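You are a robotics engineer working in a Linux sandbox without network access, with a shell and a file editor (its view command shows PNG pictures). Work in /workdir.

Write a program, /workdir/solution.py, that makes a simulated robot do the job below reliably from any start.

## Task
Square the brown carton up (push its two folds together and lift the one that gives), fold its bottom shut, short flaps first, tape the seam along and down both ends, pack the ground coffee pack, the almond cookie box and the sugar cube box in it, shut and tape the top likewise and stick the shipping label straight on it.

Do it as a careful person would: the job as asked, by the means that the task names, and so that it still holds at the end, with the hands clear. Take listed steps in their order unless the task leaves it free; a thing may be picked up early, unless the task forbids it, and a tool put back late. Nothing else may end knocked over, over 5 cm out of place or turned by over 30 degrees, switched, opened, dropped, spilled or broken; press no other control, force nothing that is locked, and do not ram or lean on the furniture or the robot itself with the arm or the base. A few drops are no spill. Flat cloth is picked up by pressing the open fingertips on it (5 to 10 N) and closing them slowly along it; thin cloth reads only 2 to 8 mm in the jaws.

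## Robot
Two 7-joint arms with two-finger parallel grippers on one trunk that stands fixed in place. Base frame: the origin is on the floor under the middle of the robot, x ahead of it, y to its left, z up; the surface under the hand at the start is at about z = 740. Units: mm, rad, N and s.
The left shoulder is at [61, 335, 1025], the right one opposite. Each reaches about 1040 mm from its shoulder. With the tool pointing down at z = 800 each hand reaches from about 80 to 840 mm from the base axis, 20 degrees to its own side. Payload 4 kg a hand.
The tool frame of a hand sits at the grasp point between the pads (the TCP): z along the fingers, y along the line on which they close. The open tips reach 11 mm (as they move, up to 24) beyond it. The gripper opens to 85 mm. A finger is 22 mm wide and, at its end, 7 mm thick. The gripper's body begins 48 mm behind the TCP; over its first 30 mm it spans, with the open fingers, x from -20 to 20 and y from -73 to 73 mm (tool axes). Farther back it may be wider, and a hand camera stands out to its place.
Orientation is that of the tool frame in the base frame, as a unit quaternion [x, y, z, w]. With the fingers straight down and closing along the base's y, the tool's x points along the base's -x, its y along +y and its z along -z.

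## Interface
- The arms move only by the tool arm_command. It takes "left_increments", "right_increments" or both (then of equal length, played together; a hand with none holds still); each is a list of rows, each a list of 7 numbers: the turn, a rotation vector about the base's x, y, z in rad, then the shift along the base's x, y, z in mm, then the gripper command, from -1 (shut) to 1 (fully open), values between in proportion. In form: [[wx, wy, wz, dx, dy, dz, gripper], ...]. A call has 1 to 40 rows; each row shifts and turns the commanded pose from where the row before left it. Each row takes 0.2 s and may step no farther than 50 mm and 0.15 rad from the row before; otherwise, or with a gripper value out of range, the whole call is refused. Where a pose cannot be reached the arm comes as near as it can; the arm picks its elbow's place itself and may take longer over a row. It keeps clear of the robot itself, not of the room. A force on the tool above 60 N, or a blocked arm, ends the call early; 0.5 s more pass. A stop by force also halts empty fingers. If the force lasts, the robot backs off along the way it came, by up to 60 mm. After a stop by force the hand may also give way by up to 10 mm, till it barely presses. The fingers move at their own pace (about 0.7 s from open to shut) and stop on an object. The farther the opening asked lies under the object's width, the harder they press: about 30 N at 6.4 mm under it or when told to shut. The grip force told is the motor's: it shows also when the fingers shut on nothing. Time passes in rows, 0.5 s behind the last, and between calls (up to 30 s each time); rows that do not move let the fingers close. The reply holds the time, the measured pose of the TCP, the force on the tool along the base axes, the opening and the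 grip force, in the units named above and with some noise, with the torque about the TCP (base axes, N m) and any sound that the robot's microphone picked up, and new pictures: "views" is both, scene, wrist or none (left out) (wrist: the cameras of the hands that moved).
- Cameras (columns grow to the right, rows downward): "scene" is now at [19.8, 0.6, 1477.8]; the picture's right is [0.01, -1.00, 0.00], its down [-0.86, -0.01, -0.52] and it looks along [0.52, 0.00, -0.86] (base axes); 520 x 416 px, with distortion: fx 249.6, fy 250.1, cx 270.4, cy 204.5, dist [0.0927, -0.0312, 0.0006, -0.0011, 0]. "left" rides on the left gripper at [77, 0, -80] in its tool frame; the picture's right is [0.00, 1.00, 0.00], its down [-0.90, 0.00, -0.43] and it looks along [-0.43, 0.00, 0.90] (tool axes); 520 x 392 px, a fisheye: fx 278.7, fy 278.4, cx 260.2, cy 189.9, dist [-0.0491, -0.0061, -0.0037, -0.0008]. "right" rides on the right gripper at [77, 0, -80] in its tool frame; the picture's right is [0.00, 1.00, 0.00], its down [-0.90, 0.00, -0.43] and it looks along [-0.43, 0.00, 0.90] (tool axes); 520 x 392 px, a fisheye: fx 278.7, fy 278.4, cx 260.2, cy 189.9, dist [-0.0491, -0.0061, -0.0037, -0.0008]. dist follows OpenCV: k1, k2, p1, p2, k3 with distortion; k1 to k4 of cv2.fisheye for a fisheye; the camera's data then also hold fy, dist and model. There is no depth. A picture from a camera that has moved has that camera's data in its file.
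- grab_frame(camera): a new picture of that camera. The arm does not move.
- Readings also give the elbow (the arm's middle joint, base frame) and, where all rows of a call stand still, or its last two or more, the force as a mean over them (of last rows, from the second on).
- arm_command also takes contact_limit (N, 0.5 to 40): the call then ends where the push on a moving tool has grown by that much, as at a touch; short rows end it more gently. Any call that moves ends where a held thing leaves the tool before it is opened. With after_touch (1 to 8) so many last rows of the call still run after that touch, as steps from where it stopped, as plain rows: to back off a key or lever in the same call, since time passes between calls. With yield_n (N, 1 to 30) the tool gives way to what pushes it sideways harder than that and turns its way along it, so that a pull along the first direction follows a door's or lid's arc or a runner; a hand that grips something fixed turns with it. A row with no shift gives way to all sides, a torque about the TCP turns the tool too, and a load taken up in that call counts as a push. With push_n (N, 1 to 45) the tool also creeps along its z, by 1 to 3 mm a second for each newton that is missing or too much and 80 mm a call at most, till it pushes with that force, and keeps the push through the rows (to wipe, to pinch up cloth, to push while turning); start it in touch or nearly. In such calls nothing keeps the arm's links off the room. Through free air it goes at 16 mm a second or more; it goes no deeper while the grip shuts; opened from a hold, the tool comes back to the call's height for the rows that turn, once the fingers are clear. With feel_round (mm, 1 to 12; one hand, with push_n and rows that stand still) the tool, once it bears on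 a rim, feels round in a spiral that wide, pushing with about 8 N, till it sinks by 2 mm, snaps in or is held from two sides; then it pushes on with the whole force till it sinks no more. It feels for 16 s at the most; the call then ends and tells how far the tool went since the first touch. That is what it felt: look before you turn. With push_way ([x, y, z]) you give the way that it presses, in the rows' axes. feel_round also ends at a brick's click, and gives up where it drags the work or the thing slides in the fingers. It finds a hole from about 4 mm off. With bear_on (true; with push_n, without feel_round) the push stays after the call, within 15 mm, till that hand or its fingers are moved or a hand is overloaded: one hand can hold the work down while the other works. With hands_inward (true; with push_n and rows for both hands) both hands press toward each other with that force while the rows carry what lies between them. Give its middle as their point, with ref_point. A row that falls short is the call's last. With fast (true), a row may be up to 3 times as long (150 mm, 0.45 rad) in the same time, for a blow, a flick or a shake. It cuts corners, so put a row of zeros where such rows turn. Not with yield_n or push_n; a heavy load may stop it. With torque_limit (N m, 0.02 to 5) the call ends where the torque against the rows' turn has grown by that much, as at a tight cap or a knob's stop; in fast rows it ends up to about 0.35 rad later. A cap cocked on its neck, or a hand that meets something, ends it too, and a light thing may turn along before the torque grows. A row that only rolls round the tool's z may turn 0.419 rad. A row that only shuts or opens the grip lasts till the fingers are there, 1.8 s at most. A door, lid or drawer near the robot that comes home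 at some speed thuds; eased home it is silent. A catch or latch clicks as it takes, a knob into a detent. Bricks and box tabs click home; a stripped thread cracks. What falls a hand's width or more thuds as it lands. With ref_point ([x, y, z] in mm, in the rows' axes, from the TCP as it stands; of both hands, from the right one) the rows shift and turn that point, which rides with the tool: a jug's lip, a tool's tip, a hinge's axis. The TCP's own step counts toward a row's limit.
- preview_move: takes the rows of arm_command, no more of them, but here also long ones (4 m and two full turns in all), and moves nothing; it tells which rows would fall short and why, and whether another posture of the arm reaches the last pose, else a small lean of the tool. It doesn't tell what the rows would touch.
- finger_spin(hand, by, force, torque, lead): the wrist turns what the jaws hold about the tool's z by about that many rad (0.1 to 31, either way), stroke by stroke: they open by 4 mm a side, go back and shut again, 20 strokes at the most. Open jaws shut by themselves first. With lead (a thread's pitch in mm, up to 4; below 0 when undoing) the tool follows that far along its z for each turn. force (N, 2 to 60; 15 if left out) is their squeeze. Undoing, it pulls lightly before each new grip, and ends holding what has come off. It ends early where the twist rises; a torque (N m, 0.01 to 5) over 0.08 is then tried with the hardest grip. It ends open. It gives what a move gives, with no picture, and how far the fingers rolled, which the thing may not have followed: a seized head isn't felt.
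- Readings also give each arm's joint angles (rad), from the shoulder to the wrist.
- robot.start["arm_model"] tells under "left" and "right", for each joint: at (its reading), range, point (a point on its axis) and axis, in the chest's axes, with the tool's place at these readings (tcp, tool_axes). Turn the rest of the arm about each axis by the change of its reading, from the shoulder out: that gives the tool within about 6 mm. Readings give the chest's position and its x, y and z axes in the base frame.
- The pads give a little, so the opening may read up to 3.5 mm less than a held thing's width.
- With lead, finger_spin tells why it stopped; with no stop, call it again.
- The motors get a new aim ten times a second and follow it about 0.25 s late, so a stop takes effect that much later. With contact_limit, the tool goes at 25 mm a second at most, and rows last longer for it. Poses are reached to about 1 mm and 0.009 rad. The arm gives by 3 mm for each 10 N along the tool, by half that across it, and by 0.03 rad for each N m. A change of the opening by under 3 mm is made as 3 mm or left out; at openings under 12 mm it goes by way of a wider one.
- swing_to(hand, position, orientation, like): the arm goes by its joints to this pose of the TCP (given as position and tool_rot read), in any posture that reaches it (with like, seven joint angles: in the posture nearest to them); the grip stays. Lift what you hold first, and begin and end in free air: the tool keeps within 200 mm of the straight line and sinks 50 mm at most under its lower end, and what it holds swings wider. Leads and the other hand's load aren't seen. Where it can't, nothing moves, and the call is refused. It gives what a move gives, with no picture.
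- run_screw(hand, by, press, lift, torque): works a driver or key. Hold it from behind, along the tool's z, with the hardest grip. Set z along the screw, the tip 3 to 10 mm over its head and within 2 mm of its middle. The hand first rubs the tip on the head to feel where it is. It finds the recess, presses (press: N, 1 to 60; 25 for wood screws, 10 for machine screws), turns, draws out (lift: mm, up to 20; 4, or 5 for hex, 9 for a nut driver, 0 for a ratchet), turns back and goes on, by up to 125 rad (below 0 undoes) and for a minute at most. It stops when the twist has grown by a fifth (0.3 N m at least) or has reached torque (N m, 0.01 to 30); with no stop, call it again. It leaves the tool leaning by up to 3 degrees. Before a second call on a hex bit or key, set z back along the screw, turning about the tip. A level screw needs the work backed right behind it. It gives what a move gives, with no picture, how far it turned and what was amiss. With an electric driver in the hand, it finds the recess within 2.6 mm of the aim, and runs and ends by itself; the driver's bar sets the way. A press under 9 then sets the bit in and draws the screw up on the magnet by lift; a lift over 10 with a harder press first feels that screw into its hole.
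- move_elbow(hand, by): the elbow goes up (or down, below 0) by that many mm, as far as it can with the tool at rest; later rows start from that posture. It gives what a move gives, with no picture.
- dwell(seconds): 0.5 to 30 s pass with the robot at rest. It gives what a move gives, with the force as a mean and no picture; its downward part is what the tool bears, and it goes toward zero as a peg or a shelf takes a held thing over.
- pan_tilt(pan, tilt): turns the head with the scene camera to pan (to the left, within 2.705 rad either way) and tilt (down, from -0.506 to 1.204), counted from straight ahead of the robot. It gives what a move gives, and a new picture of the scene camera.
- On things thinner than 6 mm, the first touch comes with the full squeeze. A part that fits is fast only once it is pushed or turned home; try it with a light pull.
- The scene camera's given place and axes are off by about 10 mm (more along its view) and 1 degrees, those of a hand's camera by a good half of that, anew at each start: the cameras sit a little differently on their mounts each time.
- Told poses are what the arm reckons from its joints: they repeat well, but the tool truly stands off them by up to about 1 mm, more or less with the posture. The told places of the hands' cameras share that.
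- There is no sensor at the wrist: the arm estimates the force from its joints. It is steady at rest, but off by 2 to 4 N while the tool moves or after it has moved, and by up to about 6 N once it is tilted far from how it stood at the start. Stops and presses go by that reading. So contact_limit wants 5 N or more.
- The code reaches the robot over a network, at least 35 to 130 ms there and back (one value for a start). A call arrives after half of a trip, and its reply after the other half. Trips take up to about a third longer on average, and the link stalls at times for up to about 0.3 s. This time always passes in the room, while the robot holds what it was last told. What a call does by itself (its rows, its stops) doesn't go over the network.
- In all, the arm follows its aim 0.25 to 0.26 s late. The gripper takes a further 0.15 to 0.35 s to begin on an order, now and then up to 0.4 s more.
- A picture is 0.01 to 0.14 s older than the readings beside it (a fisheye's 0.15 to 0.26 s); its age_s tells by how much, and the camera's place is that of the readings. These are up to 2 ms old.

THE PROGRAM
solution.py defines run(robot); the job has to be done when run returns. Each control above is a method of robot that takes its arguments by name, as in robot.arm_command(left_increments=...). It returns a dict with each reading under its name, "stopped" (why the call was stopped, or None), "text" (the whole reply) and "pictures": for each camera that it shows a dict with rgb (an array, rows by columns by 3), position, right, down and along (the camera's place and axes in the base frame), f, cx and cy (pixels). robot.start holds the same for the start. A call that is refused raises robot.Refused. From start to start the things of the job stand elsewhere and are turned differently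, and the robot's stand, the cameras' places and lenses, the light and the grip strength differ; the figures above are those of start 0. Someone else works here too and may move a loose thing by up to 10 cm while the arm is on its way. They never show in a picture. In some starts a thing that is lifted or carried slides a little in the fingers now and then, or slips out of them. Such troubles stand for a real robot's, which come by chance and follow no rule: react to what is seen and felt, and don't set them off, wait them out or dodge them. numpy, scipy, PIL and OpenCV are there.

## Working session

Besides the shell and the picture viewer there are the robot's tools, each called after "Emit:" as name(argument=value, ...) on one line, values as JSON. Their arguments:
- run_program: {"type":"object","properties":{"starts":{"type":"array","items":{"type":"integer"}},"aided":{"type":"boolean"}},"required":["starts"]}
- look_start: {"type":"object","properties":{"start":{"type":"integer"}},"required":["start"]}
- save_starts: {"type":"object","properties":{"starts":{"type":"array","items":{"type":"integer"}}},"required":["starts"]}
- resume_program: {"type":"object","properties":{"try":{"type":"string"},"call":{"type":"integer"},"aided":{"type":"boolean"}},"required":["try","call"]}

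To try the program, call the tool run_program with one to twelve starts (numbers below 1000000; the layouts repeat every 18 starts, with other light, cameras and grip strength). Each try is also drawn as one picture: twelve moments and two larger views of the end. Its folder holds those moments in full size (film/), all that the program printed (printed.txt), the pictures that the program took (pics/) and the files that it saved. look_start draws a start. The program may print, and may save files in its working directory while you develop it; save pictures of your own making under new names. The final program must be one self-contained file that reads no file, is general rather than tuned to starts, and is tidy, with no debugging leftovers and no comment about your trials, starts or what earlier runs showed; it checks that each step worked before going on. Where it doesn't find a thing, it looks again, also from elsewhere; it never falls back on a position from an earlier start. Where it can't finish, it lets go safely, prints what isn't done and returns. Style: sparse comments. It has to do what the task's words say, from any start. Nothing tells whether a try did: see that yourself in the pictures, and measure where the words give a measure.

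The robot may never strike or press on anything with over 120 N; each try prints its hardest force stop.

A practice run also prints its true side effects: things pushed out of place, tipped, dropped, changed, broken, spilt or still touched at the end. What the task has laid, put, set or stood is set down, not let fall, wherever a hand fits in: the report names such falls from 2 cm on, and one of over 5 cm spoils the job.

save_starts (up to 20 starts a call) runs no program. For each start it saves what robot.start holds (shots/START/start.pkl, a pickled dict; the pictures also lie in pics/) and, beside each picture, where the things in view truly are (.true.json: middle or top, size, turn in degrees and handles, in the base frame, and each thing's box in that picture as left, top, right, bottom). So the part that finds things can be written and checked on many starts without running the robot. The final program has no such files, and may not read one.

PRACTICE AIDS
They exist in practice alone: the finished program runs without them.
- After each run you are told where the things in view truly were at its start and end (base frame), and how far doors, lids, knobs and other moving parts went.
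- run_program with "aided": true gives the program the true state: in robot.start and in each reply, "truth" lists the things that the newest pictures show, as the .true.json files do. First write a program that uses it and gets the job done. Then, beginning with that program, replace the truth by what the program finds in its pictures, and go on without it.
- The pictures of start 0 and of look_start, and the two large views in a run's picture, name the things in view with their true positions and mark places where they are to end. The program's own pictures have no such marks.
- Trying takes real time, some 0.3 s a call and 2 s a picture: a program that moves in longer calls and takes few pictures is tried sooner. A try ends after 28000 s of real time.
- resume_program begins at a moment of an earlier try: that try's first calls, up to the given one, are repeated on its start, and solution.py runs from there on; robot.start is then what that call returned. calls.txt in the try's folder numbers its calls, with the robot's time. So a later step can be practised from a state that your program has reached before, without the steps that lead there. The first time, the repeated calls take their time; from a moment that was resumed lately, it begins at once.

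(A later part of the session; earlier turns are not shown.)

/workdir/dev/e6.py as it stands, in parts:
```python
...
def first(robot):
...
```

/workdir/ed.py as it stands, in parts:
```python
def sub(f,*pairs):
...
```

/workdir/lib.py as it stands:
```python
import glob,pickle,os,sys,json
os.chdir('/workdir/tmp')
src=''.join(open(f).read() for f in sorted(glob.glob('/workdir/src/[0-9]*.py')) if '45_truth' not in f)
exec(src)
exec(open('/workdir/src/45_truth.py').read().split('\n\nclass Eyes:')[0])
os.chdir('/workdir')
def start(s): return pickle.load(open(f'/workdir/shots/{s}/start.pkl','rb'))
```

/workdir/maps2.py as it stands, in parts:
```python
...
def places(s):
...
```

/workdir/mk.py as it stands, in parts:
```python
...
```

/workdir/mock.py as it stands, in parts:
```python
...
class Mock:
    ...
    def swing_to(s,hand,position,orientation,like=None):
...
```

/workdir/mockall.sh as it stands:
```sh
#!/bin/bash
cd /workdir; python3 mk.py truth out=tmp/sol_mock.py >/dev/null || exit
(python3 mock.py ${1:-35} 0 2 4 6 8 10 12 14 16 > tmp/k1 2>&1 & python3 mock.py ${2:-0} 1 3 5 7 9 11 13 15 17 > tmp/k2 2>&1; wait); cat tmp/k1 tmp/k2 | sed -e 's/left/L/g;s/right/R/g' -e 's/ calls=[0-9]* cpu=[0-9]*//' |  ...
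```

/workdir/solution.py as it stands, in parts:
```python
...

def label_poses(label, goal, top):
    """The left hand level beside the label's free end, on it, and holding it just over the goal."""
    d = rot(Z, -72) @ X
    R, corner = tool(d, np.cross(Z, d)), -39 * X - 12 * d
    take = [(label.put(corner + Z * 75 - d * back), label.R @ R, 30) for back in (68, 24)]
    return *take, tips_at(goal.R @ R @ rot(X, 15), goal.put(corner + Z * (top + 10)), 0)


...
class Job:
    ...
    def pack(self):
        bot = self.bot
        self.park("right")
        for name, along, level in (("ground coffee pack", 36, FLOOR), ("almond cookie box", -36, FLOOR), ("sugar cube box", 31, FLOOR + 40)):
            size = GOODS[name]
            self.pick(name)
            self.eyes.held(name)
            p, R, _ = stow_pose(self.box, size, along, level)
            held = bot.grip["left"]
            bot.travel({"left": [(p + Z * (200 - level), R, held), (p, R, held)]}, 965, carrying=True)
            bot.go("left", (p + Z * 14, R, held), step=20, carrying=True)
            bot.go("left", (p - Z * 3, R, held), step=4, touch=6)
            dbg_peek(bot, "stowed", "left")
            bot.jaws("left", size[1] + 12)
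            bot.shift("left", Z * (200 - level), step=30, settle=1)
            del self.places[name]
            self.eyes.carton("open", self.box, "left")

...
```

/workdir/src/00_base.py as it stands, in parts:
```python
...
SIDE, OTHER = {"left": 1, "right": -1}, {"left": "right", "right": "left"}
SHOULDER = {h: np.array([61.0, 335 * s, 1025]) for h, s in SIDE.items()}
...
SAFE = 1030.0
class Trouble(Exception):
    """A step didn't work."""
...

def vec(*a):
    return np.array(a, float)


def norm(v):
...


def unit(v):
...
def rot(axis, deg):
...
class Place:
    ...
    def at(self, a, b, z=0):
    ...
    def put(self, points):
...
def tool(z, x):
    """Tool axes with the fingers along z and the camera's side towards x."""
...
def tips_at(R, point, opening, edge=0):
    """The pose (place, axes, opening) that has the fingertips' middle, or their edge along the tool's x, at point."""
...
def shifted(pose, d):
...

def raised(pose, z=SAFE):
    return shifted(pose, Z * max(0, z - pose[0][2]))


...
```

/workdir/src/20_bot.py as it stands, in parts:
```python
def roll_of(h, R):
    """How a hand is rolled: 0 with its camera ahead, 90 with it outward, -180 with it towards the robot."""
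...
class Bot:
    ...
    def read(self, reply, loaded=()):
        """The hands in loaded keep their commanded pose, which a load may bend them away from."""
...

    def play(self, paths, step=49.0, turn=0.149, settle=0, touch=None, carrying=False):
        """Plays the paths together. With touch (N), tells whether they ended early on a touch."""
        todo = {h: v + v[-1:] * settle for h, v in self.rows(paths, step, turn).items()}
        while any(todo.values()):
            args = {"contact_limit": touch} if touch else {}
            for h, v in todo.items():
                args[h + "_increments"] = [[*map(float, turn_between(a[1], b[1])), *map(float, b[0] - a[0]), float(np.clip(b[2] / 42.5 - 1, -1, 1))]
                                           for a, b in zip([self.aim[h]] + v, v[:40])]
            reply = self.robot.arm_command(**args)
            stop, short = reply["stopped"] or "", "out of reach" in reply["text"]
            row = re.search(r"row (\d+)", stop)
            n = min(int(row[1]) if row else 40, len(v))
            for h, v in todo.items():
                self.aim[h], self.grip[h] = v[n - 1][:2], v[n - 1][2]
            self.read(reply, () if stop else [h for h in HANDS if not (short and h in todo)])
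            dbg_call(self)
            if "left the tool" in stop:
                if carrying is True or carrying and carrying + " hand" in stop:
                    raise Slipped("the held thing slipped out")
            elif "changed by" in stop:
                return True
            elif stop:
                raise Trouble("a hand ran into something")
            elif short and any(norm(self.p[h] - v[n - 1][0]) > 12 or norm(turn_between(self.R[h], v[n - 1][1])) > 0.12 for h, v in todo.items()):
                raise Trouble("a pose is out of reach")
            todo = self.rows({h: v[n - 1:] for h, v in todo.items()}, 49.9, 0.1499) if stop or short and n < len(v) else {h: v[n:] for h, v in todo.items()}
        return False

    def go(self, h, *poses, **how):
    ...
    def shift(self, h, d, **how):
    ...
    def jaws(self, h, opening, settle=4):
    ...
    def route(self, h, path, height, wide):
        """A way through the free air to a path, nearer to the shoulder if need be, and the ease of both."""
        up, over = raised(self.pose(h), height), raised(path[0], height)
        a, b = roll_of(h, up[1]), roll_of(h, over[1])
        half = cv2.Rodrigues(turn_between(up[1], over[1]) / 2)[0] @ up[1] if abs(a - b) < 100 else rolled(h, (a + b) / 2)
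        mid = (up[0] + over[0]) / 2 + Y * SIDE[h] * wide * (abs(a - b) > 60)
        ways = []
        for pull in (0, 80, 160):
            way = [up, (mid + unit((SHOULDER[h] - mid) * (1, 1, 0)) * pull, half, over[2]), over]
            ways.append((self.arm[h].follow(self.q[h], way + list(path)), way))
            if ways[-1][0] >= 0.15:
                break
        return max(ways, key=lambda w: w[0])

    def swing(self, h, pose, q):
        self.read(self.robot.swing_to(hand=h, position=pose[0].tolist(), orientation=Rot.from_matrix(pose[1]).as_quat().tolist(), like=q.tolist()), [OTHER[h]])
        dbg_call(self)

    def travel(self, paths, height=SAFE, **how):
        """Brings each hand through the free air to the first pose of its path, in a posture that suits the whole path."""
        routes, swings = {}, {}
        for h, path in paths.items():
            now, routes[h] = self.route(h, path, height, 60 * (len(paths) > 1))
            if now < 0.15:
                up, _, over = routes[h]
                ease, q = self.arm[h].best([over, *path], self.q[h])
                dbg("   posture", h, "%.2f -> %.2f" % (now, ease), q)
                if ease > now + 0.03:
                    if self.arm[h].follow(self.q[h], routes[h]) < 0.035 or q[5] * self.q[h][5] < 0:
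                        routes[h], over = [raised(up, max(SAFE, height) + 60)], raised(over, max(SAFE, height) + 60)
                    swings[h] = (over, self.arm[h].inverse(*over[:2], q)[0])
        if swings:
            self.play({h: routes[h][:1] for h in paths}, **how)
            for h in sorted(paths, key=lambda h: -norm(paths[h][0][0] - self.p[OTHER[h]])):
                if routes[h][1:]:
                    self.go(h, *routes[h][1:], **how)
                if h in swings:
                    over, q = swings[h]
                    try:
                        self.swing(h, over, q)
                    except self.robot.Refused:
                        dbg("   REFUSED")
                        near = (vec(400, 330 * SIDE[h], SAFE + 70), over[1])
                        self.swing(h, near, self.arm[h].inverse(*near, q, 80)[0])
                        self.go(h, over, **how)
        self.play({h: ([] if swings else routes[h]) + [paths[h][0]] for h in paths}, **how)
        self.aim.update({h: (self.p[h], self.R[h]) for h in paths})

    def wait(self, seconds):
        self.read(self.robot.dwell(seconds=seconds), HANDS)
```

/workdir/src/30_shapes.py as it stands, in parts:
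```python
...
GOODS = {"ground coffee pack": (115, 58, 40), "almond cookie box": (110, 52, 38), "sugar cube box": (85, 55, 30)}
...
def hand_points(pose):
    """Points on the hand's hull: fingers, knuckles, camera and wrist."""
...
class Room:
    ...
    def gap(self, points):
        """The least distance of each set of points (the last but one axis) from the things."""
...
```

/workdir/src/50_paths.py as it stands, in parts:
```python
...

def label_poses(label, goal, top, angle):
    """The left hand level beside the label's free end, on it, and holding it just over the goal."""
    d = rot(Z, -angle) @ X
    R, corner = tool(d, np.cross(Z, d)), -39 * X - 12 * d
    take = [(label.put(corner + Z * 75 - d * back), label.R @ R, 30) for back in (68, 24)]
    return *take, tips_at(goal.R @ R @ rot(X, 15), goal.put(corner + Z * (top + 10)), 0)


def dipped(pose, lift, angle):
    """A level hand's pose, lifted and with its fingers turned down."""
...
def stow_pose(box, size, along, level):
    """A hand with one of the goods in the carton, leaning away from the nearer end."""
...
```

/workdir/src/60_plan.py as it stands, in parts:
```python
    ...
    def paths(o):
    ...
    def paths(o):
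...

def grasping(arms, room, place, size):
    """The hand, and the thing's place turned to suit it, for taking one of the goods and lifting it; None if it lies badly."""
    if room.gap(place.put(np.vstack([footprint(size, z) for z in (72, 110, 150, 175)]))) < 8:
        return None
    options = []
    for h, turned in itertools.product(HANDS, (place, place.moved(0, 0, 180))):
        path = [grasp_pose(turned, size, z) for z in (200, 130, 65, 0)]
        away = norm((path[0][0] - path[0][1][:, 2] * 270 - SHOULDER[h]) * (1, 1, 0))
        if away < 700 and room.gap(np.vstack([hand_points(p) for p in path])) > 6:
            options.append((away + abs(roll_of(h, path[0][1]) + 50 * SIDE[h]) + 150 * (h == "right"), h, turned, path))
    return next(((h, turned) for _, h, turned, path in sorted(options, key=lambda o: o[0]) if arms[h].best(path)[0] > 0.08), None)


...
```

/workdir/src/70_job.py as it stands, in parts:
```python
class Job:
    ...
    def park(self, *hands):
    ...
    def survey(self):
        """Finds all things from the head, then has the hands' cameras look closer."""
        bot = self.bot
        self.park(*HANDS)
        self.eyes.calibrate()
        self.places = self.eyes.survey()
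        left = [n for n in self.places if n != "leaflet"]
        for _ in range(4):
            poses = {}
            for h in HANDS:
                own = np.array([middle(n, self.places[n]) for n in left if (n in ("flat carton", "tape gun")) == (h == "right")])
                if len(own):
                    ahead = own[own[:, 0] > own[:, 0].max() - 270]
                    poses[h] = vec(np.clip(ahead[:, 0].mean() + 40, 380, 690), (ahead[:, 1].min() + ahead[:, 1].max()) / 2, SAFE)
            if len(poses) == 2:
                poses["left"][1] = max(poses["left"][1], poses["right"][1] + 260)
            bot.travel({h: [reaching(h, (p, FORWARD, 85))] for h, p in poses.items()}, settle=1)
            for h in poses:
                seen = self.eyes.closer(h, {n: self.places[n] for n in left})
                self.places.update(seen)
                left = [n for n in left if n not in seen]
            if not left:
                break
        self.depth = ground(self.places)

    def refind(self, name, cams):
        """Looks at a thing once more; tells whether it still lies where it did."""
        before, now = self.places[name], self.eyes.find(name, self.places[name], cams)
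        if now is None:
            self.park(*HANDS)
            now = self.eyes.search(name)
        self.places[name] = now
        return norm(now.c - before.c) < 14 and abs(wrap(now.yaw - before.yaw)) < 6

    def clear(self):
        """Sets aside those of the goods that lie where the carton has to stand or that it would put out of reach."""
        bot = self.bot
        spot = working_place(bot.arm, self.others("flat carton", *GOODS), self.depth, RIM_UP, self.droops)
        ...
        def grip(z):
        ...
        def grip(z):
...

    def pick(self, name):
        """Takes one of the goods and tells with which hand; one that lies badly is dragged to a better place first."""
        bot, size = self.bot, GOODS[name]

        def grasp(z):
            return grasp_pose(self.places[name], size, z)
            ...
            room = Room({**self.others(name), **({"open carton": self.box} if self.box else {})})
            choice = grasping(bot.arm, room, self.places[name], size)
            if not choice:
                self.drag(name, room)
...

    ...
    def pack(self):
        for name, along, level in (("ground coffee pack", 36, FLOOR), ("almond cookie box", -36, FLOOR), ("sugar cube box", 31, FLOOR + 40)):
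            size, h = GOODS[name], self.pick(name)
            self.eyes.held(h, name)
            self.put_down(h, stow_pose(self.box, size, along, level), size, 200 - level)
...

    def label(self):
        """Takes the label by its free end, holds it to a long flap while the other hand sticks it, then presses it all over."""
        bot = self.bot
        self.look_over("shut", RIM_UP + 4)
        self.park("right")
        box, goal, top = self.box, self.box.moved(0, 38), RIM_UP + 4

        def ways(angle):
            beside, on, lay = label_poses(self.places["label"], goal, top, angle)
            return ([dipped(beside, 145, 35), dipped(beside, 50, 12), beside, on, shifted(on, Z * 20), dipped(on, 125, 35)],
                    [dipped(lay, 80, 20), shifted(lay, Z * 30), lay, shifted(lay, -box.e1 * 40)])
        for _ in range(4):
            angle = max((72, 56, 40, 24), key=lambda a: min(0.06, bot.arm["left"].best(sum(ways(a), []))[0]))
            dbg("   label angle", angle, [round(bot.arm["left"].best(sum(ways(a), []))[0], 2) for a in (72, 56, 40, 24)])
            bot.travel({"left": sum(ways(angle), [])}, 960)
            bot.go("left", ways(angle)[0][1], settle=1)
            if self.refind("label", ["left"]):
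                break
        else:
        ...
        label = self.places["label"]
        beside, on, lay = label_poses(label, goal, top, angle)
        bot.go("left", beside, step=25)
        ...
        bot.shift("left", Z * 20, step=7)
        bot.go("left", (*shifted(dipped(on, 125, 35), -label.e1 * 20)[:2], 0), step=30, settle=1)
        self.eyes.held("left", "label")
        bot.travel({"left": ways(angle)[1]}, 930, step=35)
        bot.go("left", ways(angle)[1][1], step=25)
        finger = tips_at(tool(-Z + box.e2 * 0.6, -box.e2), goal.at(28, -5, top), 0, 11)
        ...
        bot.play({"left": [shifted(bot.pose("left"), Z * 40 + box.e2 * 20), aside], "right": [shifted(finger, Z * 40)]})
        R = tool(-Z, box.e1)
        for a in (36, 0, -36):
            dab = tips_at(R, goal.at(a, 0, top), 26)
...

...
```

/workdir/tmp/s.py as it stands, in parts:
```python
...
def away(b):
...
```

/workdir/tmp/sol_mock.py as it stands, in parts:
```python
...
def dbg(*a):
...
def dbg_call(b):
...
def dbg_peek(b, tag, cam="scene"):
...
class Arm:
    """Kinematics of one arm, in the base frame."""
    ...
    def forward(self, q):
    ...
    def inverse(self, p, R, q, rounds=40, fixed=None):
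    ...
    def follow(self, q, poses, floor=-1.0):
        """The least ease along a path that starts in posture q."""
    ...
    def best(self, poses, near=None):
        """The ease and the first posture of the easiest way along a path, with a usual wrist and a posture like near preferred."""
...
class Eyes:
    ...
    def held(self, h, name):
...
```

```bash
cd /workdir && cat > tmp/e1.py <<'EOF'
exec(open('/workdir/ed.py').read())
sub('00_base.py','''def raised(pose, z=SAFE):
    return shifted(pose, Z * max(0, z - pose[0][2]))
''','''def wrist(h, pose):
    """The wrist's place, seen from the shoulder."""
    return pose[0] - pose[1][:, 2] * 287 - SHOULDER[h]


def raised(h, pose, z):
    """The pose lifted to that height, and drawn towards the shoulder if the arm is too short for it."""
    if pose[0][2] >= z:
        return pose
    pose = shifted(pose, Z * (z - pose[0][2]))
    way, up = wrist(h, pose) * (1, 1, 0), wrist(h, pose)[2]
    return shifted(pose, -unit(way) * max(0, norm(way) - math.sqrt(712**2 - up**2)))
''')
sub('20_bot.py','raised(self.pose(h), height), raised(path[0], height)','raised(h, self.pose(h), height), raised(h, path[0], height)',
'[raised(up, max(SAFE, height) + 60)], raised(over, max(SAFE, height) + 60)','[raised(h, up, max(SAFE, height) + 60)], raised(h, over, max(SAFE, height) + 60)')
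sub('60_plan.py','''def grasping(arms, room, place, size):''','''def grasping(arms, room, place, size, then=()):''',
'''        away = norm((path[0][0] - path[0][1][:, 2] * 270 - SHOULDER[h]) * (1, 1, 0))
        if away < 700 and room.gap(np.vstack([hand_points(p) for p in path])) > 6:
            options.append((away + abs(roll_of(h, path[0][1]) + 50 * SIDE[h]) + 150 * (h == "right"), h, turned, path))
''','''        away = [norm(wrist(h, pose)) for pose in (path[0], *then)]
        if away[0] < 722 and room.gap(np.vstack([hand_points(p) for p in path])) > 6:
            options.append((5 * max(max(away), 680) + abs(roll_of(h, path[0][1]) + 50 * SIDE[h]) + 100 * (h == "right"), h, turned, path))
''')
sub('50_paths.py','''def label_poses(label, goal, top, angle):
    """The left hand level beside''','''def label_poses(label, goal, top, angle, dip):
    """The left hand, its fingers dipping a little, beside''',
'''    take = [(label.put(corner + Z * 75 - d * back), label.R @ R, 30) for back in (68, 24)]
    return *take, tips_at''','''    on = tips_at(label.R @ R @ rot(X, dip), label.put(corner + Z * 75), 30)
    return shifted(on, label.R @ d * -44), on, tips_at''')
sub('70_job.py','''    def pick(self, name):
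        """Takes one of the goods and tells with which hand; one that lies badly is dragged to a better place first."""''','''    def pick(self, name, then=()):
        """Takes one of the goods with a hand that also reaches the poses in then, and tells which; one that lies badly is dragged first."""''',
'choice = grasping(bot.arm, room, self.places[name], size)\n            if not','choice = grasping(bot.arm, room, self.places[name], size, then)\n            if not',
'size, h = GOODS[name], self.pick(name)\n','size = GOODS[name]\n            h = self.pick(name, [shifted(stow_pose(self.box, size, along, level), Z * (200 - level))])\n',
'''        def ways(angle):
            beside, on, lay = label_poses(self.places["label"], goal, top, angle)
            return ([dipped(beside, 145, 35), dipped(beside, 50, 12), beside, on, shifted(on, Z * 20), dipped(on, 125, 35)],''','''        def ways(angle, dip):
            beside, on, lay = label_poses(self.places["label"], goal, top, angle, dip)
            return ([dipped(beside, 145, 35 - dip), dipped(beside, 50, 12 - dip / 2), beside, on, shifted(on, Z * 20), dipped(on, 125, 35 - dip)],''',
'''            angle = max((72, 56, 40, 24), key=lambda a: min(0.06, bot.arm["left"].best(sum(ways(a), []))[0]))
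            dbg("   label angle", angle, [round(bot.arm["left"].best(sum(ways(a), []))[0], 2) for a in (72, 56, 40, 24)])
            bot.travel({"left": sum(ways(angle), [])}, 960)
            bot.go("left", ways(angle)[0][1], settle=1)
''','''            how = max(itertools.product((72, 56, 40), (8, 18, 28)), key=lambda a: min(0.08, bot.arm["left"].best(ways(*a)[0])[0]))
            dbg("   label angle", how, " ".join("%.2f" % bot.arm["left"].best(ways(*a)[0])[0] for a in itertools.product((72, 56, 40), (8, 18, 28))))
            bot.travel({"left": ways(*how)[0]}, 960)
            bot.go("left", ways(*how)[0][1], settle=1)
''',
'label_poses(label, goal, top, angle)','label_poses(label, goal, top, *how)',
'(*shifted(dipped(on, 125, 35), -label.e1 * 20)[:2], 0)','(*shifted(ways(*how)[0][-1], -label.e1 * 20)[:2], 0)',
'ways(angle)[1]}','ways(*how)[1]}','ways(angle)[1][1]','ways(*how)[1][1]')
EOF
python3 tmp/e1.py; python3 - <<'EOF'
exec(open('/workdir/lib.py').read())
a=Arm(start(0),'left'); tcp,R,P,_=a.forward(a.at); print(norm(tcp-P[5]),P[1],norm(P[3]-P[1]),norm(P[5]-P[3]),a.range.T)
EOF
./mockall.sh;  grep  "aside\|  drag\|label angle" tmp/mock*/log.txt | cut -c9- | sed 's/.log.txt: //'
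```

```text
309.50008077543373 [  60.6  335.3 1024.9] 420.80572714733813 314.43533516448184 [[-3.05 -2.2  -3.05  0.03 -3.05 -2.04 -3.05]
 [ 3.05  2.2   3.05  2.53  3.05  2.04  3.05]]
start 0 t=530 survL2 slidR1 carrR0 stanR0 spreL!2 shutL0 labeL2 labeL!2 
start 2 t=600 survL3 survR1 carrR1 carrL1 stanL!3 stanR0 tapeR1 carrR1 spreL!2 spreR0 pickL3 pickL1 shutL1 labeR1 labeL2 labeL!2 
     label:1383 L limit [4] 0
start 4 t=576 survR1 survL1 stanR1 carrR1 carrL2 stanR0 shutL!3 spreL!3 labeL2 labeL3 
start 6 t=542 survL2 survR3 carrL2 carrL1 spreL!2 labeL1 labeL!2 
start 8 t=542 stanR0 shutL!3 spreL!3 labeL2 
start 10 t=523 stanR1 shutL!3 spreL!2 labeL1 labeL!3 
     label:1383 L limit [4] 0
start 12 t=583 survL2 survR3 carrL2 carrL0 spreL!2 labeL2 labeL!2 
start 14 t=522 stanR1 carrR1 carrL0 stanR0 shutL!3 spreL!3 labeL1 
start 16 t=554 survR3 carrR0 carrL1 stanR0 carrL0 spreL!3 pickL0 labeL!2 labeL2 labeL!3 
start 1 t=537 survR2 shutL!4 tapeR1 retuR1 spreL!3 labeL3 labeL!1 
start 3 t=607 survL2 survR4 carrR0 spreR1 shutL!4 tapeR0 retuR1 carrR0 spreL!3 pickR1 pickR2 labeL2 labeL3 
     drag:1295 R sugar cube box -4; pick:1313 R UNR [6] -13; label:1383 L limit [4] 0
start 5 t=542 survL2 carrL2 tapeR1 carrR1 carrL1 spreL!2 labeL1 
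start 7 t=536 survR3 survL1 carrR0 carrL3 stanR0 shutL!3 retuR0 spreL!3 labeL1 
start 9 t=532 survR2 carrR1 tapeR1 carrR1 carrL1 spreL!3 labeL2 
start 11 t=529 stanR1 shutL!3 tapeR1 retuR0 carrR1 spreL!3 spreR0 labeL1 
start 13 t=526 stanR1 carrR3 stanR0 tapeR0 carrR1 spreL!2 spreR0 shutL0 labeL1 
start 15 t=544 carrR0 carrL0 stanR0 shutL!4 tapeR0 carrR1 spreL!3 labeL2 
     square:1069 R tape gun 4; square:1076 R tape gun 4; drag:1295 R sugar cube box -5
start 17 t=568 survL2 survR3 stanR1 carrR0 carrL2 stanR0 shutL!3 tapeR2 retuR1 carrR1 spreL!3 pickR1 labeL2 labeL!1 
0  label angle (72, 8) 0.33 0.32 0.31 0.11 0.08 0.14 -1.00 -1.00 -1.00
1  label angle (72, 8) 0.33 0.33 0.34 0.16 0.16 0.21 -1.00 -1.00 -1.00
10  label angle (72, 8) 0.48 0.50 0.50 0.40 0.39 0.39 0.38 0.37 0.41
11  label angle (72, 8) 0.50 0.50 0.50 0.46 0.50 0.49 0.38 0.38 0.37
12  drag ground coffee pack right [-30.   0.   0.]
12  aside ground coffee pack left [560. 100. 740.] -70
12  aside sugar cube box left [380. -20. 740.] -70
12  label angle (72, 8) 0.42 0.42 0.42 0.36 0.35 0.42 0.12 0.15 0.18
13  label angle (72, 8) 0.24 0.50 0.50 0.50 0.50 0.50 0.50 0.50 0.50
14  label angle (72, 8) 0.46 0.50 0.50 0.38 0.37 0.37 0.36 0.36 0.35
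15  drag sugar cube box right [-55.   0.   0.]
15  label angle (72, 8) 0.40 0.36 0.39 0.37 0.36 0.36 0.13 0.13 0.19
16  label angle (72, 8) 0.40 0.39 0.39 0.38 0.37 0.42 0.13 0.14 0.21
17  label angle (72, 8) 0.41 0.41 0.40 0.38 0.38 0.43 0.25 0.24 0.24
2  drag sugar cube box left [-30.   0.   0.]
2  label angle (72, 8) 0.38 0.37 0.31 0.04 0.04 0.07 -1.00 -1.00 -1.00
3  aside ground coffee pack left [440. 120. 740.] -70
3  drag sugar cube box right [-47.63  27.5    0.  ]
3  label angle (72, 8) 0.35 0.34 0.34 0.31 0.30 0.31 -1.00 -1.00 -1.00
4  drag sugar cube box left [-30.   0.   0.]
4  label angle (72, 8) 0.28 0.27 0.29 -1.00 -1.00 -1.00 -1.00 -1.00 -1.00
5  drag sugar cube box left [-55.   0.   0.]
5  label angle (72, 8) 0.50 0.50 0.50 0.38 0.37 0.37 0.35 0.35 0.34
6  drag sugar cube box right [-55.   0.   0.]
6  label angle (72, 8) 0.47 0.50 0.50 0.50 0.50 0.50 0.45 0.50 0.50
7  label angle (72, 8) 0.50 0.50 0.50 0.46 0.50 0.49 0.31 0.32 0.30
8  aside almond cookie box left [480. 140. 740.] 0
8  label angle (72, 8) 0.47 0.45 0.44 0.36 0.36 0.43 0.23 0.23 0.27
9  drag sugar cube box left [-30.   0.   0.]
9  label angle (72, 8) 0.44 0.41 0.40 0.37 0.36 0.44 0.15 0.17 0.28
```

```bash
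cd /workdir && cat > tmp/e1.py <<'EOF'
exec(open('/workdir/ed.py').read())
sub('00_base.py','* 287 -','* 310 -','712**2','720**2','''def vec(*a):''','''class Short(Trouble):
    """The arm fell short of a pose."""


def vec(*a):''')
sub('60_plan.py','away[0] < 722','away[0] < 728','max(max(away), 680)','max(max(away), 690)')
sub('20_bot.py','raise Trouble("a pose is out of reach")','raise Short("a pose is out of reach")')
s=open('/workdir/src/20_bot.py').read()
a=s.index('    def swing(self'); b=s.index('    def wait(')
s=s[:a]+'''    def swing(self, h, pose, q):
        """Goes to a pose by the joints, by way of a place near the shoulder if the straight way is refused."""
        near = (vec(400, 330 * SIDE[h], SAFE + 70), pose[1])
        for p, R, *_ in (pose, near):
            try:
                self.read(self.robot.swing_to(hand=h, position=p.tolist(), orientation=Rot.from_matrix(R).as_quat().tolist(),
                                              like=self.arm[h].inverse(p, R, q, 80)[0].tolist()), [OTHER[h]])
                dbg_call(self)
                return self.go(h, pose)
            except self.robot.Refused:
                dbg("   REFUSED")
                continue
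        raise Trouble("an arm can't change its posture")

    def travel(self, paths, height=SAFE, again=False, **how):
        """Brings each hand through the free air to the first pose of its path, in a posture that suits the whole path."""
        routes, swings = {}, {}
        for h, path in paths.items():
            now, routes[h] = self.route(h, path, height, 60 * (len(paths) > 1))
            if now < 0.15 or again:
                up, _, over = routes[h]
                ease, q = self.arm[h].best([over, *path], self.q[h])
                dbg("   posture", h, "%.2f -> %.2f" % (now, ease), q)
                if ease > (-1 if again else now + 0.03):
                    if again or self.arm[h].follow(self.q[h], routes[h]) < 0.05 or q[5] * self.q[h][5] < 0:
                        routes[h], over = [raised(h, up, max(SAFE, height) + 60)], raised(h, over, max(SAFE, height) + 60)
                    swings[h] = ((*over[:2], over[2] if routes[h][1:] else self.grip[h]), q)
        try:
            if swings:
                self.play({h: routes[h][:1] for h in paths}, strict=False, **how)
                for h in sorted(paths, key=lambda h: -norm(paths[h][0][0] - self.p[OTHER[h]])):
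                    if routes[h][1:]:
                        self.go(h, *routes[h][1:], **how)
                    if h in swings:
                        self.swing(h, *swings[h])
            self.play({h: ([] if swings else routes[h]) + [paths[h][0]] for h in paths}, **how)
        except Short:
            dbg("   SHORT in travel")
            if again:
                raise
            self.travel(paths, height, True, **how)
        self.aim.update({h: (self.p[h], self.R[h]) for h in paths})

'''+s[b:]
s=s.replace('touch=None, carrying=False):','touch=None, carrying=False, strict=True):').replace('elif short and any(','elif short and strict and any(')
s=s.replace('''                dbg_call(self)
                return self.go(h, pose)
''','''                dbg_call(self)
                return p is pose[0] or self.go(h, pose)
''')
open('/workdir/src/20_bot.py','w').write(s)
sub('50_paths.py','def label_poses(label, goal, top, angle, dip):','def label_poses(label, goal, top):','rot(Z, -angle) @ X','rot(Z, -72) @ X','rot(X, dip)','rot(X, 8)')
s=open('/workdir/src/70_job.py').read()
a=s.index('        def ways(angle, dip)'); b=s.index('        R = tool(-Z, box.e1)\n        for a in (36')
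s=s[:a]+'''        for _ in range(4):
            beside, on, _ = label_poses(self.places["label"], goal, top)
            bot.travel({"left": [dipped(beside, 145, 27), dipped(beside, 50, 6), beside, on, dipped(on, 125, 27)]}, 960)
            bot.go("left", dipped(beside, 50, 6), settle=1)
            if self.refind("label", ["left"]):
                break
        else:
            raise Trouble("the label can't be taken")
        label = self.places["label"]
        beside, on, lay = label_poses(label, goal, top)
        bot.go("left", beside, step=25)
        bot.go("left", on, step=10, settle=1)
        bot.jaws("left", 0, 5)
        bot.shift("left", Z * 20, step=7)
        bot.go("left", (*shifted(dipped(on, 125, 27), -label.e1 * 20)[:2], 0), step=30, settle=1)
        self.eyes.held("left", "label")
        bot.travel({"left": [dipped(lay, 80, 20), shifted(lay, Z * 30), lay, shifted(lay, -box.e1 * 40)]}, 930, step=35)
        bot.go("left", shifted(lay, Z * 30), step=25)
        finger = tips_at(tool(-Z + box.e2 * 0.6, -box.e2), goal.at(28, -5, top), 0, 11)
        bot.travel({"right": [shifted(finger, Z * 80 - box.e2 * 50), finger]}, 960)
        bot.go("left", lay, step=8, settle=1)
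        dbg_peek(bot, "label down", "right")
        bot.go("right", shifted(finger, Z * 25), step=25)
        bot.go("right", shifted(finger, -Z * 8), step=4, touch=8)
        bot.go("left", (lay[0] + Z * 3, lay[1], 16), settle=3)
        bot.shift("left", -box.e1 * 40, step=6)
        dbg_peek(bot, "label free", "right")
        bot.play({"left": [dipped(shifted(bot.pose("left"), box.e2 * 20), 60, 20)], "right": [shifted(finger, Z * 40)]})
        self.park("left")
'''+s[b:]
s=s.replace('''RIM_UP + 4

        for _ in range(4):
            beside''','''RIM_UP + 4
        for _ in range(4):
            beside''')
open('/workdir/src/70_job.py','w').write(s)
EOF
python3 tmp/e1.py;./mockall.sh;  grep  "aside\|  drag\|label angle" tmp/mock*/log.txt | cut -c9- | sed 's/.log.txt: //'
```

```text
start 0 t=533 survL2 slidR1 carrR0 stanR0 spreL!2 shutL0 labeL2 labeL!2 
start 2 t=610 survL3 survR1 carrR1 carrL1 stanL!3 stanR0 tapeR1 carrR1 spreL!2 spreR0 pickL3 pickL1 shutL1 labeR1 labeL2 labeL!2 labeL!3 
start 4 t=588 survR1 survL1 stanR2 carrR1 carrL2 stanR0 shutL!3 spreL!3 labeL2 labeL3 labeL4 
     stand:1135 hands 18
start 6 t=550 survL2 survR3 carrL2 carrL1 spreL!2 labeL1 labeL!2 
start 8 t=553 stanR0 shutL!3 spreL!3 labeL2 labeL!3 
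start 10 t=536 stanR1 shutL!3 spreL!2 labeL1 labeL!3 labeL3 
start 12 t=586 survL2 survR3 carrL2 carrL0 spreL!2 labeL2 labeL!2 
start 14 t=534 stanR2 carrR1 carrL0 stanR0 shutL!3 spreL!3 labeL1 labeL!3 
     stand:1135 hands 18
start 16 t=568 survR3 carrR1 carrL1 stanR0 carrL0 spreL!3 pickL0 labeL!2 labeL2 labeL!3 labeL4 
     label:1390 L UNR [7] -0
start 1 t=540 survR2 shutL!4 tapeR1 retuR1 spreL!3 labeL3 labeL!1 
start 3 t=614 survL2 survR3 carrR0 spreR2 shutL!4 tapeR0 retuR1 carrR0 spreL!3 pickR1 pickR2 labeL2 labeL3 labeL4 
     drag:1308 R sugar cube box -4; pick:1326 R UNR [6] -13
start 5 t=545 survL2 carrL2 tapeR1 carrR1 carrL1 spreL!2 labeL1 
start 7 t=546 survR3 survL1 carrR0 carrL3 stanR0 shutL!3 retuR0 spreL!3 labeL1 labeL!3 
start 9 t=535 survR2 carrR1 tapeR1 carrR1 carrL1 spreL!3 labeL2 
start 11 t=540 stanR1 shutL!3 tapeR1 retuR0 carrR1 spreL!3 spreR0 labeL1 labeL!3 
start 13 t=529 stanR1 carrR3 stanR0 tapeR0 carrR1 spreL!2 spreR0 shutL0 labeL1 
start 15 t=551 carrR1 carrL0 stanR0 shutL!4 tapeR0 carrR1 spreL!3 labeL2 labeL!3 
     square:1082 R tape gun 4; square:1089 R tape gun 4; drag:1308 R sugar cube box -5
start 17 t=569 survL2 survR3 stanR1 carrR0 carrL2 stanR0 shutL!3 tapeR2 retuR1 carrR1 spreL!3 pickR1 labeL2 labeL!1 
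     stand:1135 hands 18
12  drag ground coffee pack right [-30.   0.   0.]
12  aside ground coffee pack left [560. 100. 740.] -70
12  aside sugar cube box left [380. -20. 740.] -70
15  drag sugar cube box right [-55.   0.   0.]
2  drag sugar cube box left [-30.   0.   0.]
3  aside ground coffee pack left [440. 120. 740.] -70
3  drag sugar cube box right [-47.63  27.5    0.  ]
4  drag sugar cube box left [-30.   0.   0.]
5  drag sugar cube box left [-55.   0.   0.]
6  drag sugar cube box right [-55.   0.   0.]
8  aside almond cookie box left [480. 140. 740.] 0
9  drag sugar cube box left [-30.   0.   0.]
```

```bash
cd /workdir && python3 mk.py truth
```

```text
1424 lines
```

Emit:
run_program(starts=[0,1,2,3,5,6,8,10,12,13,15], aided=true)

```text
start 0: the program ran to its end; ended at 279 s after 151 calls; force stops 1, the hardest at 80 N; side effects: coffee carton left is still touched; picture: runs/032_start0/film.png
truly, at the start (base frame, mm): brown carton middle [360.0, -152.0, 742.0], turned -106.0 degrees; ground coffee pack middle [356.0, 32.0, 760.0], turned 5.0 degrees; brown carton inside top [317.0, -140.0, 813.0], turned -106.0 degrees; almond cookie box middle [275.0, 252.0, 759.0], turned -153.0 degrees; sugar cube box middle [463.0, 172.0, 755.0], turned 114.0 degrees; shipping label middle [531.0, 30.0, 815.0], turned -93.0 degrees; brown carton front top flap middle [442.0, -177.0, 742.0], turned to 0.0 degrees (shut 90.0, open 0.0); brown carton left top flap middle [447.0, -147.0, 748.0], turned to 0.0 degrees (shut 90.0, open 0.0); brown carton back top flap middle [403.0, -311.0, 751.0], turned to 0.0 degrees (shut 90.0, open 0.0); carton leaflet middle [785.0, -183.0, 873.0], turned -91.0 degrees; red tape gun middle [456.0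, -470.0, 769.0], turned 5.0 degrees; brown carton left wall middle [368.0, -124.0, 748.0], turned to 2.0 degrees (shut 90.0, open 0.0); brown carton back wall middle [320.0, -287.0, 751.0], turned to 178.0 degrees (shut 90.0, open 0.0); label feeder middle [561.0, 29.0, 777.0], turned -93.0 degrees; brown carton left bottom flap middle [289.0, -100.0, 748.0], turned to 0.0 degrees (shut 90.0, open 0.0); brown carton front bottom flap middle [277.0, -128.0, 742.0], turned to 0.0 degrees (shut 90.0, open 0.0)
truly, at the end (base frame, mm): brown carton middle [445.0, -60.0, 845.0], turned -89.0 degrees; ground coffee pack middle [356.0, 32.0, 760.0], turned 5.0 degrees; brown carton inside top [401.0, -132.0, 847.0], turned -89.0 degrees; almond cookie box middle [275.0, 252.0, 759.0], turned -153.0 degrees; sugar cube box middle [463.0, 172.0, 755.0], turned 114.0 degrees; shipping label middle [531.0, 30.0, 815.0], turned -93.0 degrees; brown carton left wall middle [445.0, -129.0, 946.0], turned to 87.6 degrees (shut 90.0, open 0.0); brown carton left bottom flap middle [399.0, -129.0, 910.0], turned to 89.9 degrees (shut 90.0, open 0.0); brown carton left top flap middle [528.0, -129.0, 946.0], turned to 0.1 degrees (shut 90.0, open 0.0); brown carton back wall middle [446.0, -204.0, 844.0], turned to 92.4 degrees (shut 90.0, open 0.0); brown carton back top flap middle [532.0, -203.0, 844.0], turned to 0.9 degrees (shut 90.0, open 0.0); brown carton back bottom flap middle [395.0, -168.0, 843.0], turned to 90.1 degrees (shut 90.0, open 0.0); brown carton front bottom flap middle [395.0, -96.0, 846.0], turned to 90.2 degrees (shut 90.0, open 0.0); brown carton front top flap middle [532.0, -59.0, 845.0], turned to -1.1 degrees (shut 90.0, open 0.0); red tape gun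 middle [454.0, -470.0, 769.0], turned 5.0 degrees; label feeder middle [561.0, 29.0, 777.0], turned -93.0 degrees
truly, parts that move: brown carton front top flap turns from 90 (shut) to 0 (open) degrees: 0 at the start, -2.7 to 10 on the way, -1.1 at the end; brown carton left top flap turns from 90 (shut) to 0 (open) degrees: 0 at the start, 0 to 0.1 on the way, 0.1 at the end; brown carton back top flap turns from 90 (shut) to 0 (open) degrees: 0 at the start, -0.4 to 11.1 on the way, 0.9 at the end; brown carton left wall turns from 90 (shut) to 0 (open) degrees: 2 at the start, 2 to 128.6 on the way, 87.6 at the end; brown carton back wall turns from 90 (shut) to 0 (open) degrees: 178 at the start, 51.4 to 178 on the way, 92.4 at the end; brown carton left bottom flap turns from 90 (shut) to 0 (open) degrees: 0 at the start, 0 to 109.1 on the way, 89.9 at the end; brown carton front bottom flap turns from 90 (shut) to 0 (open) degrees: 0 at the start, -40.5 to 90.3 on the way, 90.2 at the end; brown carton back bottom flap turns from 90 (shut) to 0 (open) degrees: 0 at the start, -39.3 to 90.3 on the way, 90.1 at the end
Stopped: a hand ran into something. Not done: turning the carton over, opening the top, packing, folding the top, taping the top, labelling.

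start 1: the program ran to its end; ended at 562 s after 296 calls; force stops 0; side effects: gp label is still touched; picture: runs/032_start1/film.png
truly, at the start (base frame, mm): brown carton middle [518.0, -214.0, 742.0], turned -31.0 degrees; ground coffee pack middle [307.0, -26.0, 760.0], turned -1.0 degrees; brown carton inside top [495.0, -252.0, 813.0], turned -31.0 degrees; almond cookie box middle [290.0, 109.0, 759.0], turned -11.0 degrees; sugar cube box middle [431.0, 22.0, 755.0], turned -124.0 degrees; shipping label middle [582.0, 26.0, 815.0], turned -85.0 degrees; red tape gun middle [425.0, -581.0, 769.0], turned 6.0 degrees; label feeder middle [612.0, 29.0, 777.0], turned -85.0 degrees; brown carton back bottom flap middle [593.0, -361.0, 751.0], turned to 0.0 degrees (shut 90.0, open 0.0); brown carton front bottom flap middle [473.0, -288.0, 742.0], turned to 0.0 degrees (shut 90.0, open 0.0); brown carton back wall middle [638.0, -287.0, 751.0], turned to 178.0 degrees (shut 90.0, open 0.0); brown carton left bottom flap middle [450.0, -269.0, 748.0], turned to 0.0 degrees (shut 90.0, open 0.0); brown carton left top flap middle [535.0, -128.0, 748.0], turned to 0.0 degrees (shut 90.0, open 0.0); red napkin middle [602.0, 271.0, 748.0], its own corners [[572.0, 398.0, 741.0], [641.0, 216.0, 754.0], [619.0, 318.0, 755.0], [730.0, 265.0, 749.0]], 36% lying open; brown carton front top flap middle [563.0, -141.0, 742.0], turned to 0.0 degrees (shut 90.0, open 0.0); brown carton left wall middle [492.0, -199.0, 748.0], turned to 2.0 degrees (shut 90.0, open 0.0)
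truly, at the end (base frame, mm): brown carton middle [459.0, -175.0, 792.0], turned 15.0 degrees; shipping label middle [448.0, -210.0, 853.0], turned -74.0 degrees; brown carton front top flap middle [468.0, -209.0, 843.0], turned to 90.2 degrees (shut 90.0, open 0.0); brown carton right top flap middle [545.0, -227.0, 839.0], turned to 89.9 degrees (shut 90.0, open 0.0); brown carton back top flap middle [493.0, -277.0, 843.0], turned to 90.1 degrees (shut 90.0, open 0.0); brown carton left top flap middle [416.0, -259.0, 839.0], turned to 89.9 degrees (shut 90.0, open 0.0); brown carton left wall middle [382.0, -270.0, 792.0], turned to 87.4 degrees (shut 90.0, open 0.0); brown carton right wall middle [579.0, -217.0, 792.0], turned to 87.4 degrees (shut 90.0, open 0.0); brown carton back wall middle [502.0, -312.0, 792.0], turned to 92.6 degrees (shut 90.0, open 0.0); brown carton front bottom flap middle [468.0, -209.0, 742.0], turned to 90.0 degrees (shut 90.0, open 0.0); label feeder middle [612.0, 29.0, 777.0], turned -85.0 degrees; carton leaflet middle [882.0, -168.0, 873.0], turned -87.0 degrees; red tape gun middle [395.0, -583.0, 769.0], turned 6.0 degrees
truly, parts that move: brown carton back bottom flap turns from 90 (shut) to 0 (open) degrees: 0 at the start, -31.1 to 90.3 on the way, 90 at the end; brown carton front bottom flap turns from 90 (shut) to 0 (open) degrees: 0 at the start, -47.5 to 90.3 on the way, 90 at the end; brown carton back wall turns from 90 (shut) to 0 (open) degrees: 178 at the start, 51.1 to 178 on the way, 92.6 at the end; brown carton left bottom flap turns from 90 (shut) to 0 (open) degrees: 0 at the start, 0 to 117.8 on the way, 89.7 at the end; brown carton left top flap turns from 90 (shut) to 0 (open) degrees: 0 at the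 start, 0 to 107 on the way, 89.9 at the end; brown carton front top flap turns from 90 (shut) to 0 (open) degrees: 0 at the start, -77.3 to 90.3 on the way, 90.2 at the end; brown carton left wall turns from 90 (shut) to 0 (open) degrees: 2 at the start, 2 to 128.9 on the way, 87.4 at the end; brown carton back top flap turns from 90 (shut) to 0 (open) degrees: 0 at the start, -77.6 to 90.3 on the way, 90.1 at the end
Stopped: a pose is out of reach. Not done: labelling.

start 2: the program ran to its end; ended at 618 s after 338 calls; force stops 0; side effects: none; picture: runs/032_start2/film.png
truly, at the start (base frame, mm): brown carton middle [356.0, -51.0, 742.0], turned -92.0 degrees; ground coffee pack middle [312.0, 165.0, 760.0], turned 90.0 degrees; brown carton inside top [311.0, -50.0, 813.0], turned -92.0 degrees; almond cookie box middle [316.0, 297.0, 759.0], turned -21.0 degrees; sugar cube box middle [431.0, 173.0, 755.0], turned -70.0 degrees; shipping label middle [552.0, 194.0, 815.0], turned -81.0 degrees; carton leaflet middle [702.0, -136.0, 873.0], turned -93.0 degrees; red napkin middle [552.0, 421.0, 748.0], its own corners [[522.0, 548.0, 741.0], [591.0, 366.0, 754.0], [569.0, 468.0, 755.0], [680.0, 415.0, 749.0]], 36% lying open; brown carton back top flap middle [437.0, -194.0, 751.0], turned to 0.0 degrees (shut 90.0, open 0.0); brown carton front top flap middle [442.0, -54.0, 742.0], turned to 0.0 degrees (shut 90.0, open 0.0); brown carton left top flap middle [439.0, -24.0, 748.0], turned to 0.0 degrees (shut 90.0, open 0.0); label feeder middle [582.0, 199.0, 777.0], turned -81.0 degrees; brown carton back wall middle [351.0, -191.0, 751.0], turned to 178.0 degrees (shut 90.0, open 0.0); brown carton left wall middle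 [357.0, -21.0, 748.0], turned to 2.0 degrees (shut 90.0, open 0.0); red tape gun middle [378.0, -360.0, 769.0], turned 0.0 degrees; brown carton back bottom flap middle [265.0, -188.0, 751.0], turned to 0.0 degrees (shut 90.0, open 0.0)
truly, at the end (base frame, mm): brown carton middle [384.0, -83.0, 792.0], turned 31.0 degrees; shipping label middle [381.0, -115.0, 845.0], turned -54.0 degrees; red napkin middle [552.0, 421.0, 748.0], its own corners [[522.0, 548.0, 741.0], [591.0, 366.0, 754.0], [569.0, 468.0, 755.0], [680.0, 415.0, 749.0]], 36% lying open; red tape gun middle [357.0, -359.0, 769.0], turned 0.0 degrees; label feeder middle [582.0, 199.0, 777.0], turned -81.0 degrees; brown carton back top flap middle [445.0, -172.0, 843.0], turned to 90.1 degrees (shut 90.0, open 0.0); brown carton back wall middle [464.0, -203.0, 792.0], turned to 92.7 degrees (shut 90.0, open 0.0); brown carton left top flap middle [366.0, -175.0, 839.0], turned to 89.9 degrees (shut 90.0, open 0.0); brown carton left wall middle [337.0, -195.0, 792.0], turned to 87.3 degrees (shut 90.0, open 0.0); brown carton front top flap middle [403.0, -113.0, 843.0], turned to 90.2 degrees (shut 90.0, open 0.0); brown carton right top flap middle [482.0, -110.0, 839.0], turned to 89.9 degrees (shut 90.0, open 0.0)
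truly, parts that move: brown carton back top flap turns from 90 (shut) to 0 (open) degrees: 0 at the start, -75.8 to 90.3 on the way, 90.1 at the end; brown carton front top flap turns from 90 (shut) to 0 (open) degrees: 0 at the start, -78.9 to 90.3 on the way, 90.2 at the end; brown carton left top flap turns from 90 (shut) to 0 (open) degrees: 0 at the start, 0 to 107.1 on the way, 89.9 at the end; brown carton back wall turns from 90 (shut) to 0 (open) degrees: 178 at the start, 50.5 to 178 on the way, 92.7 at the end; brown carton left wall turns from 90 (shut) to 0 (open) degrees: 2 at the start, 2 to 129.5 on the way, 87.3 at the end; brown carton back bottom flap turns from 90 (shut) to 0 (open) degrees: 0 at the start, -29.4 to 90.3 on the way, 90 at the end; brown carton left bottom flap turns from 90 (shut) to 0 (open) degrees: 0 at the start, 0 to 116.9 on the way, 89.7 at the end; brown carton front bottom flap turns from 90 (shut) to 0 (open) degrees: 0 at the start, -48.8 to 90.3 on the way, 90 at the end

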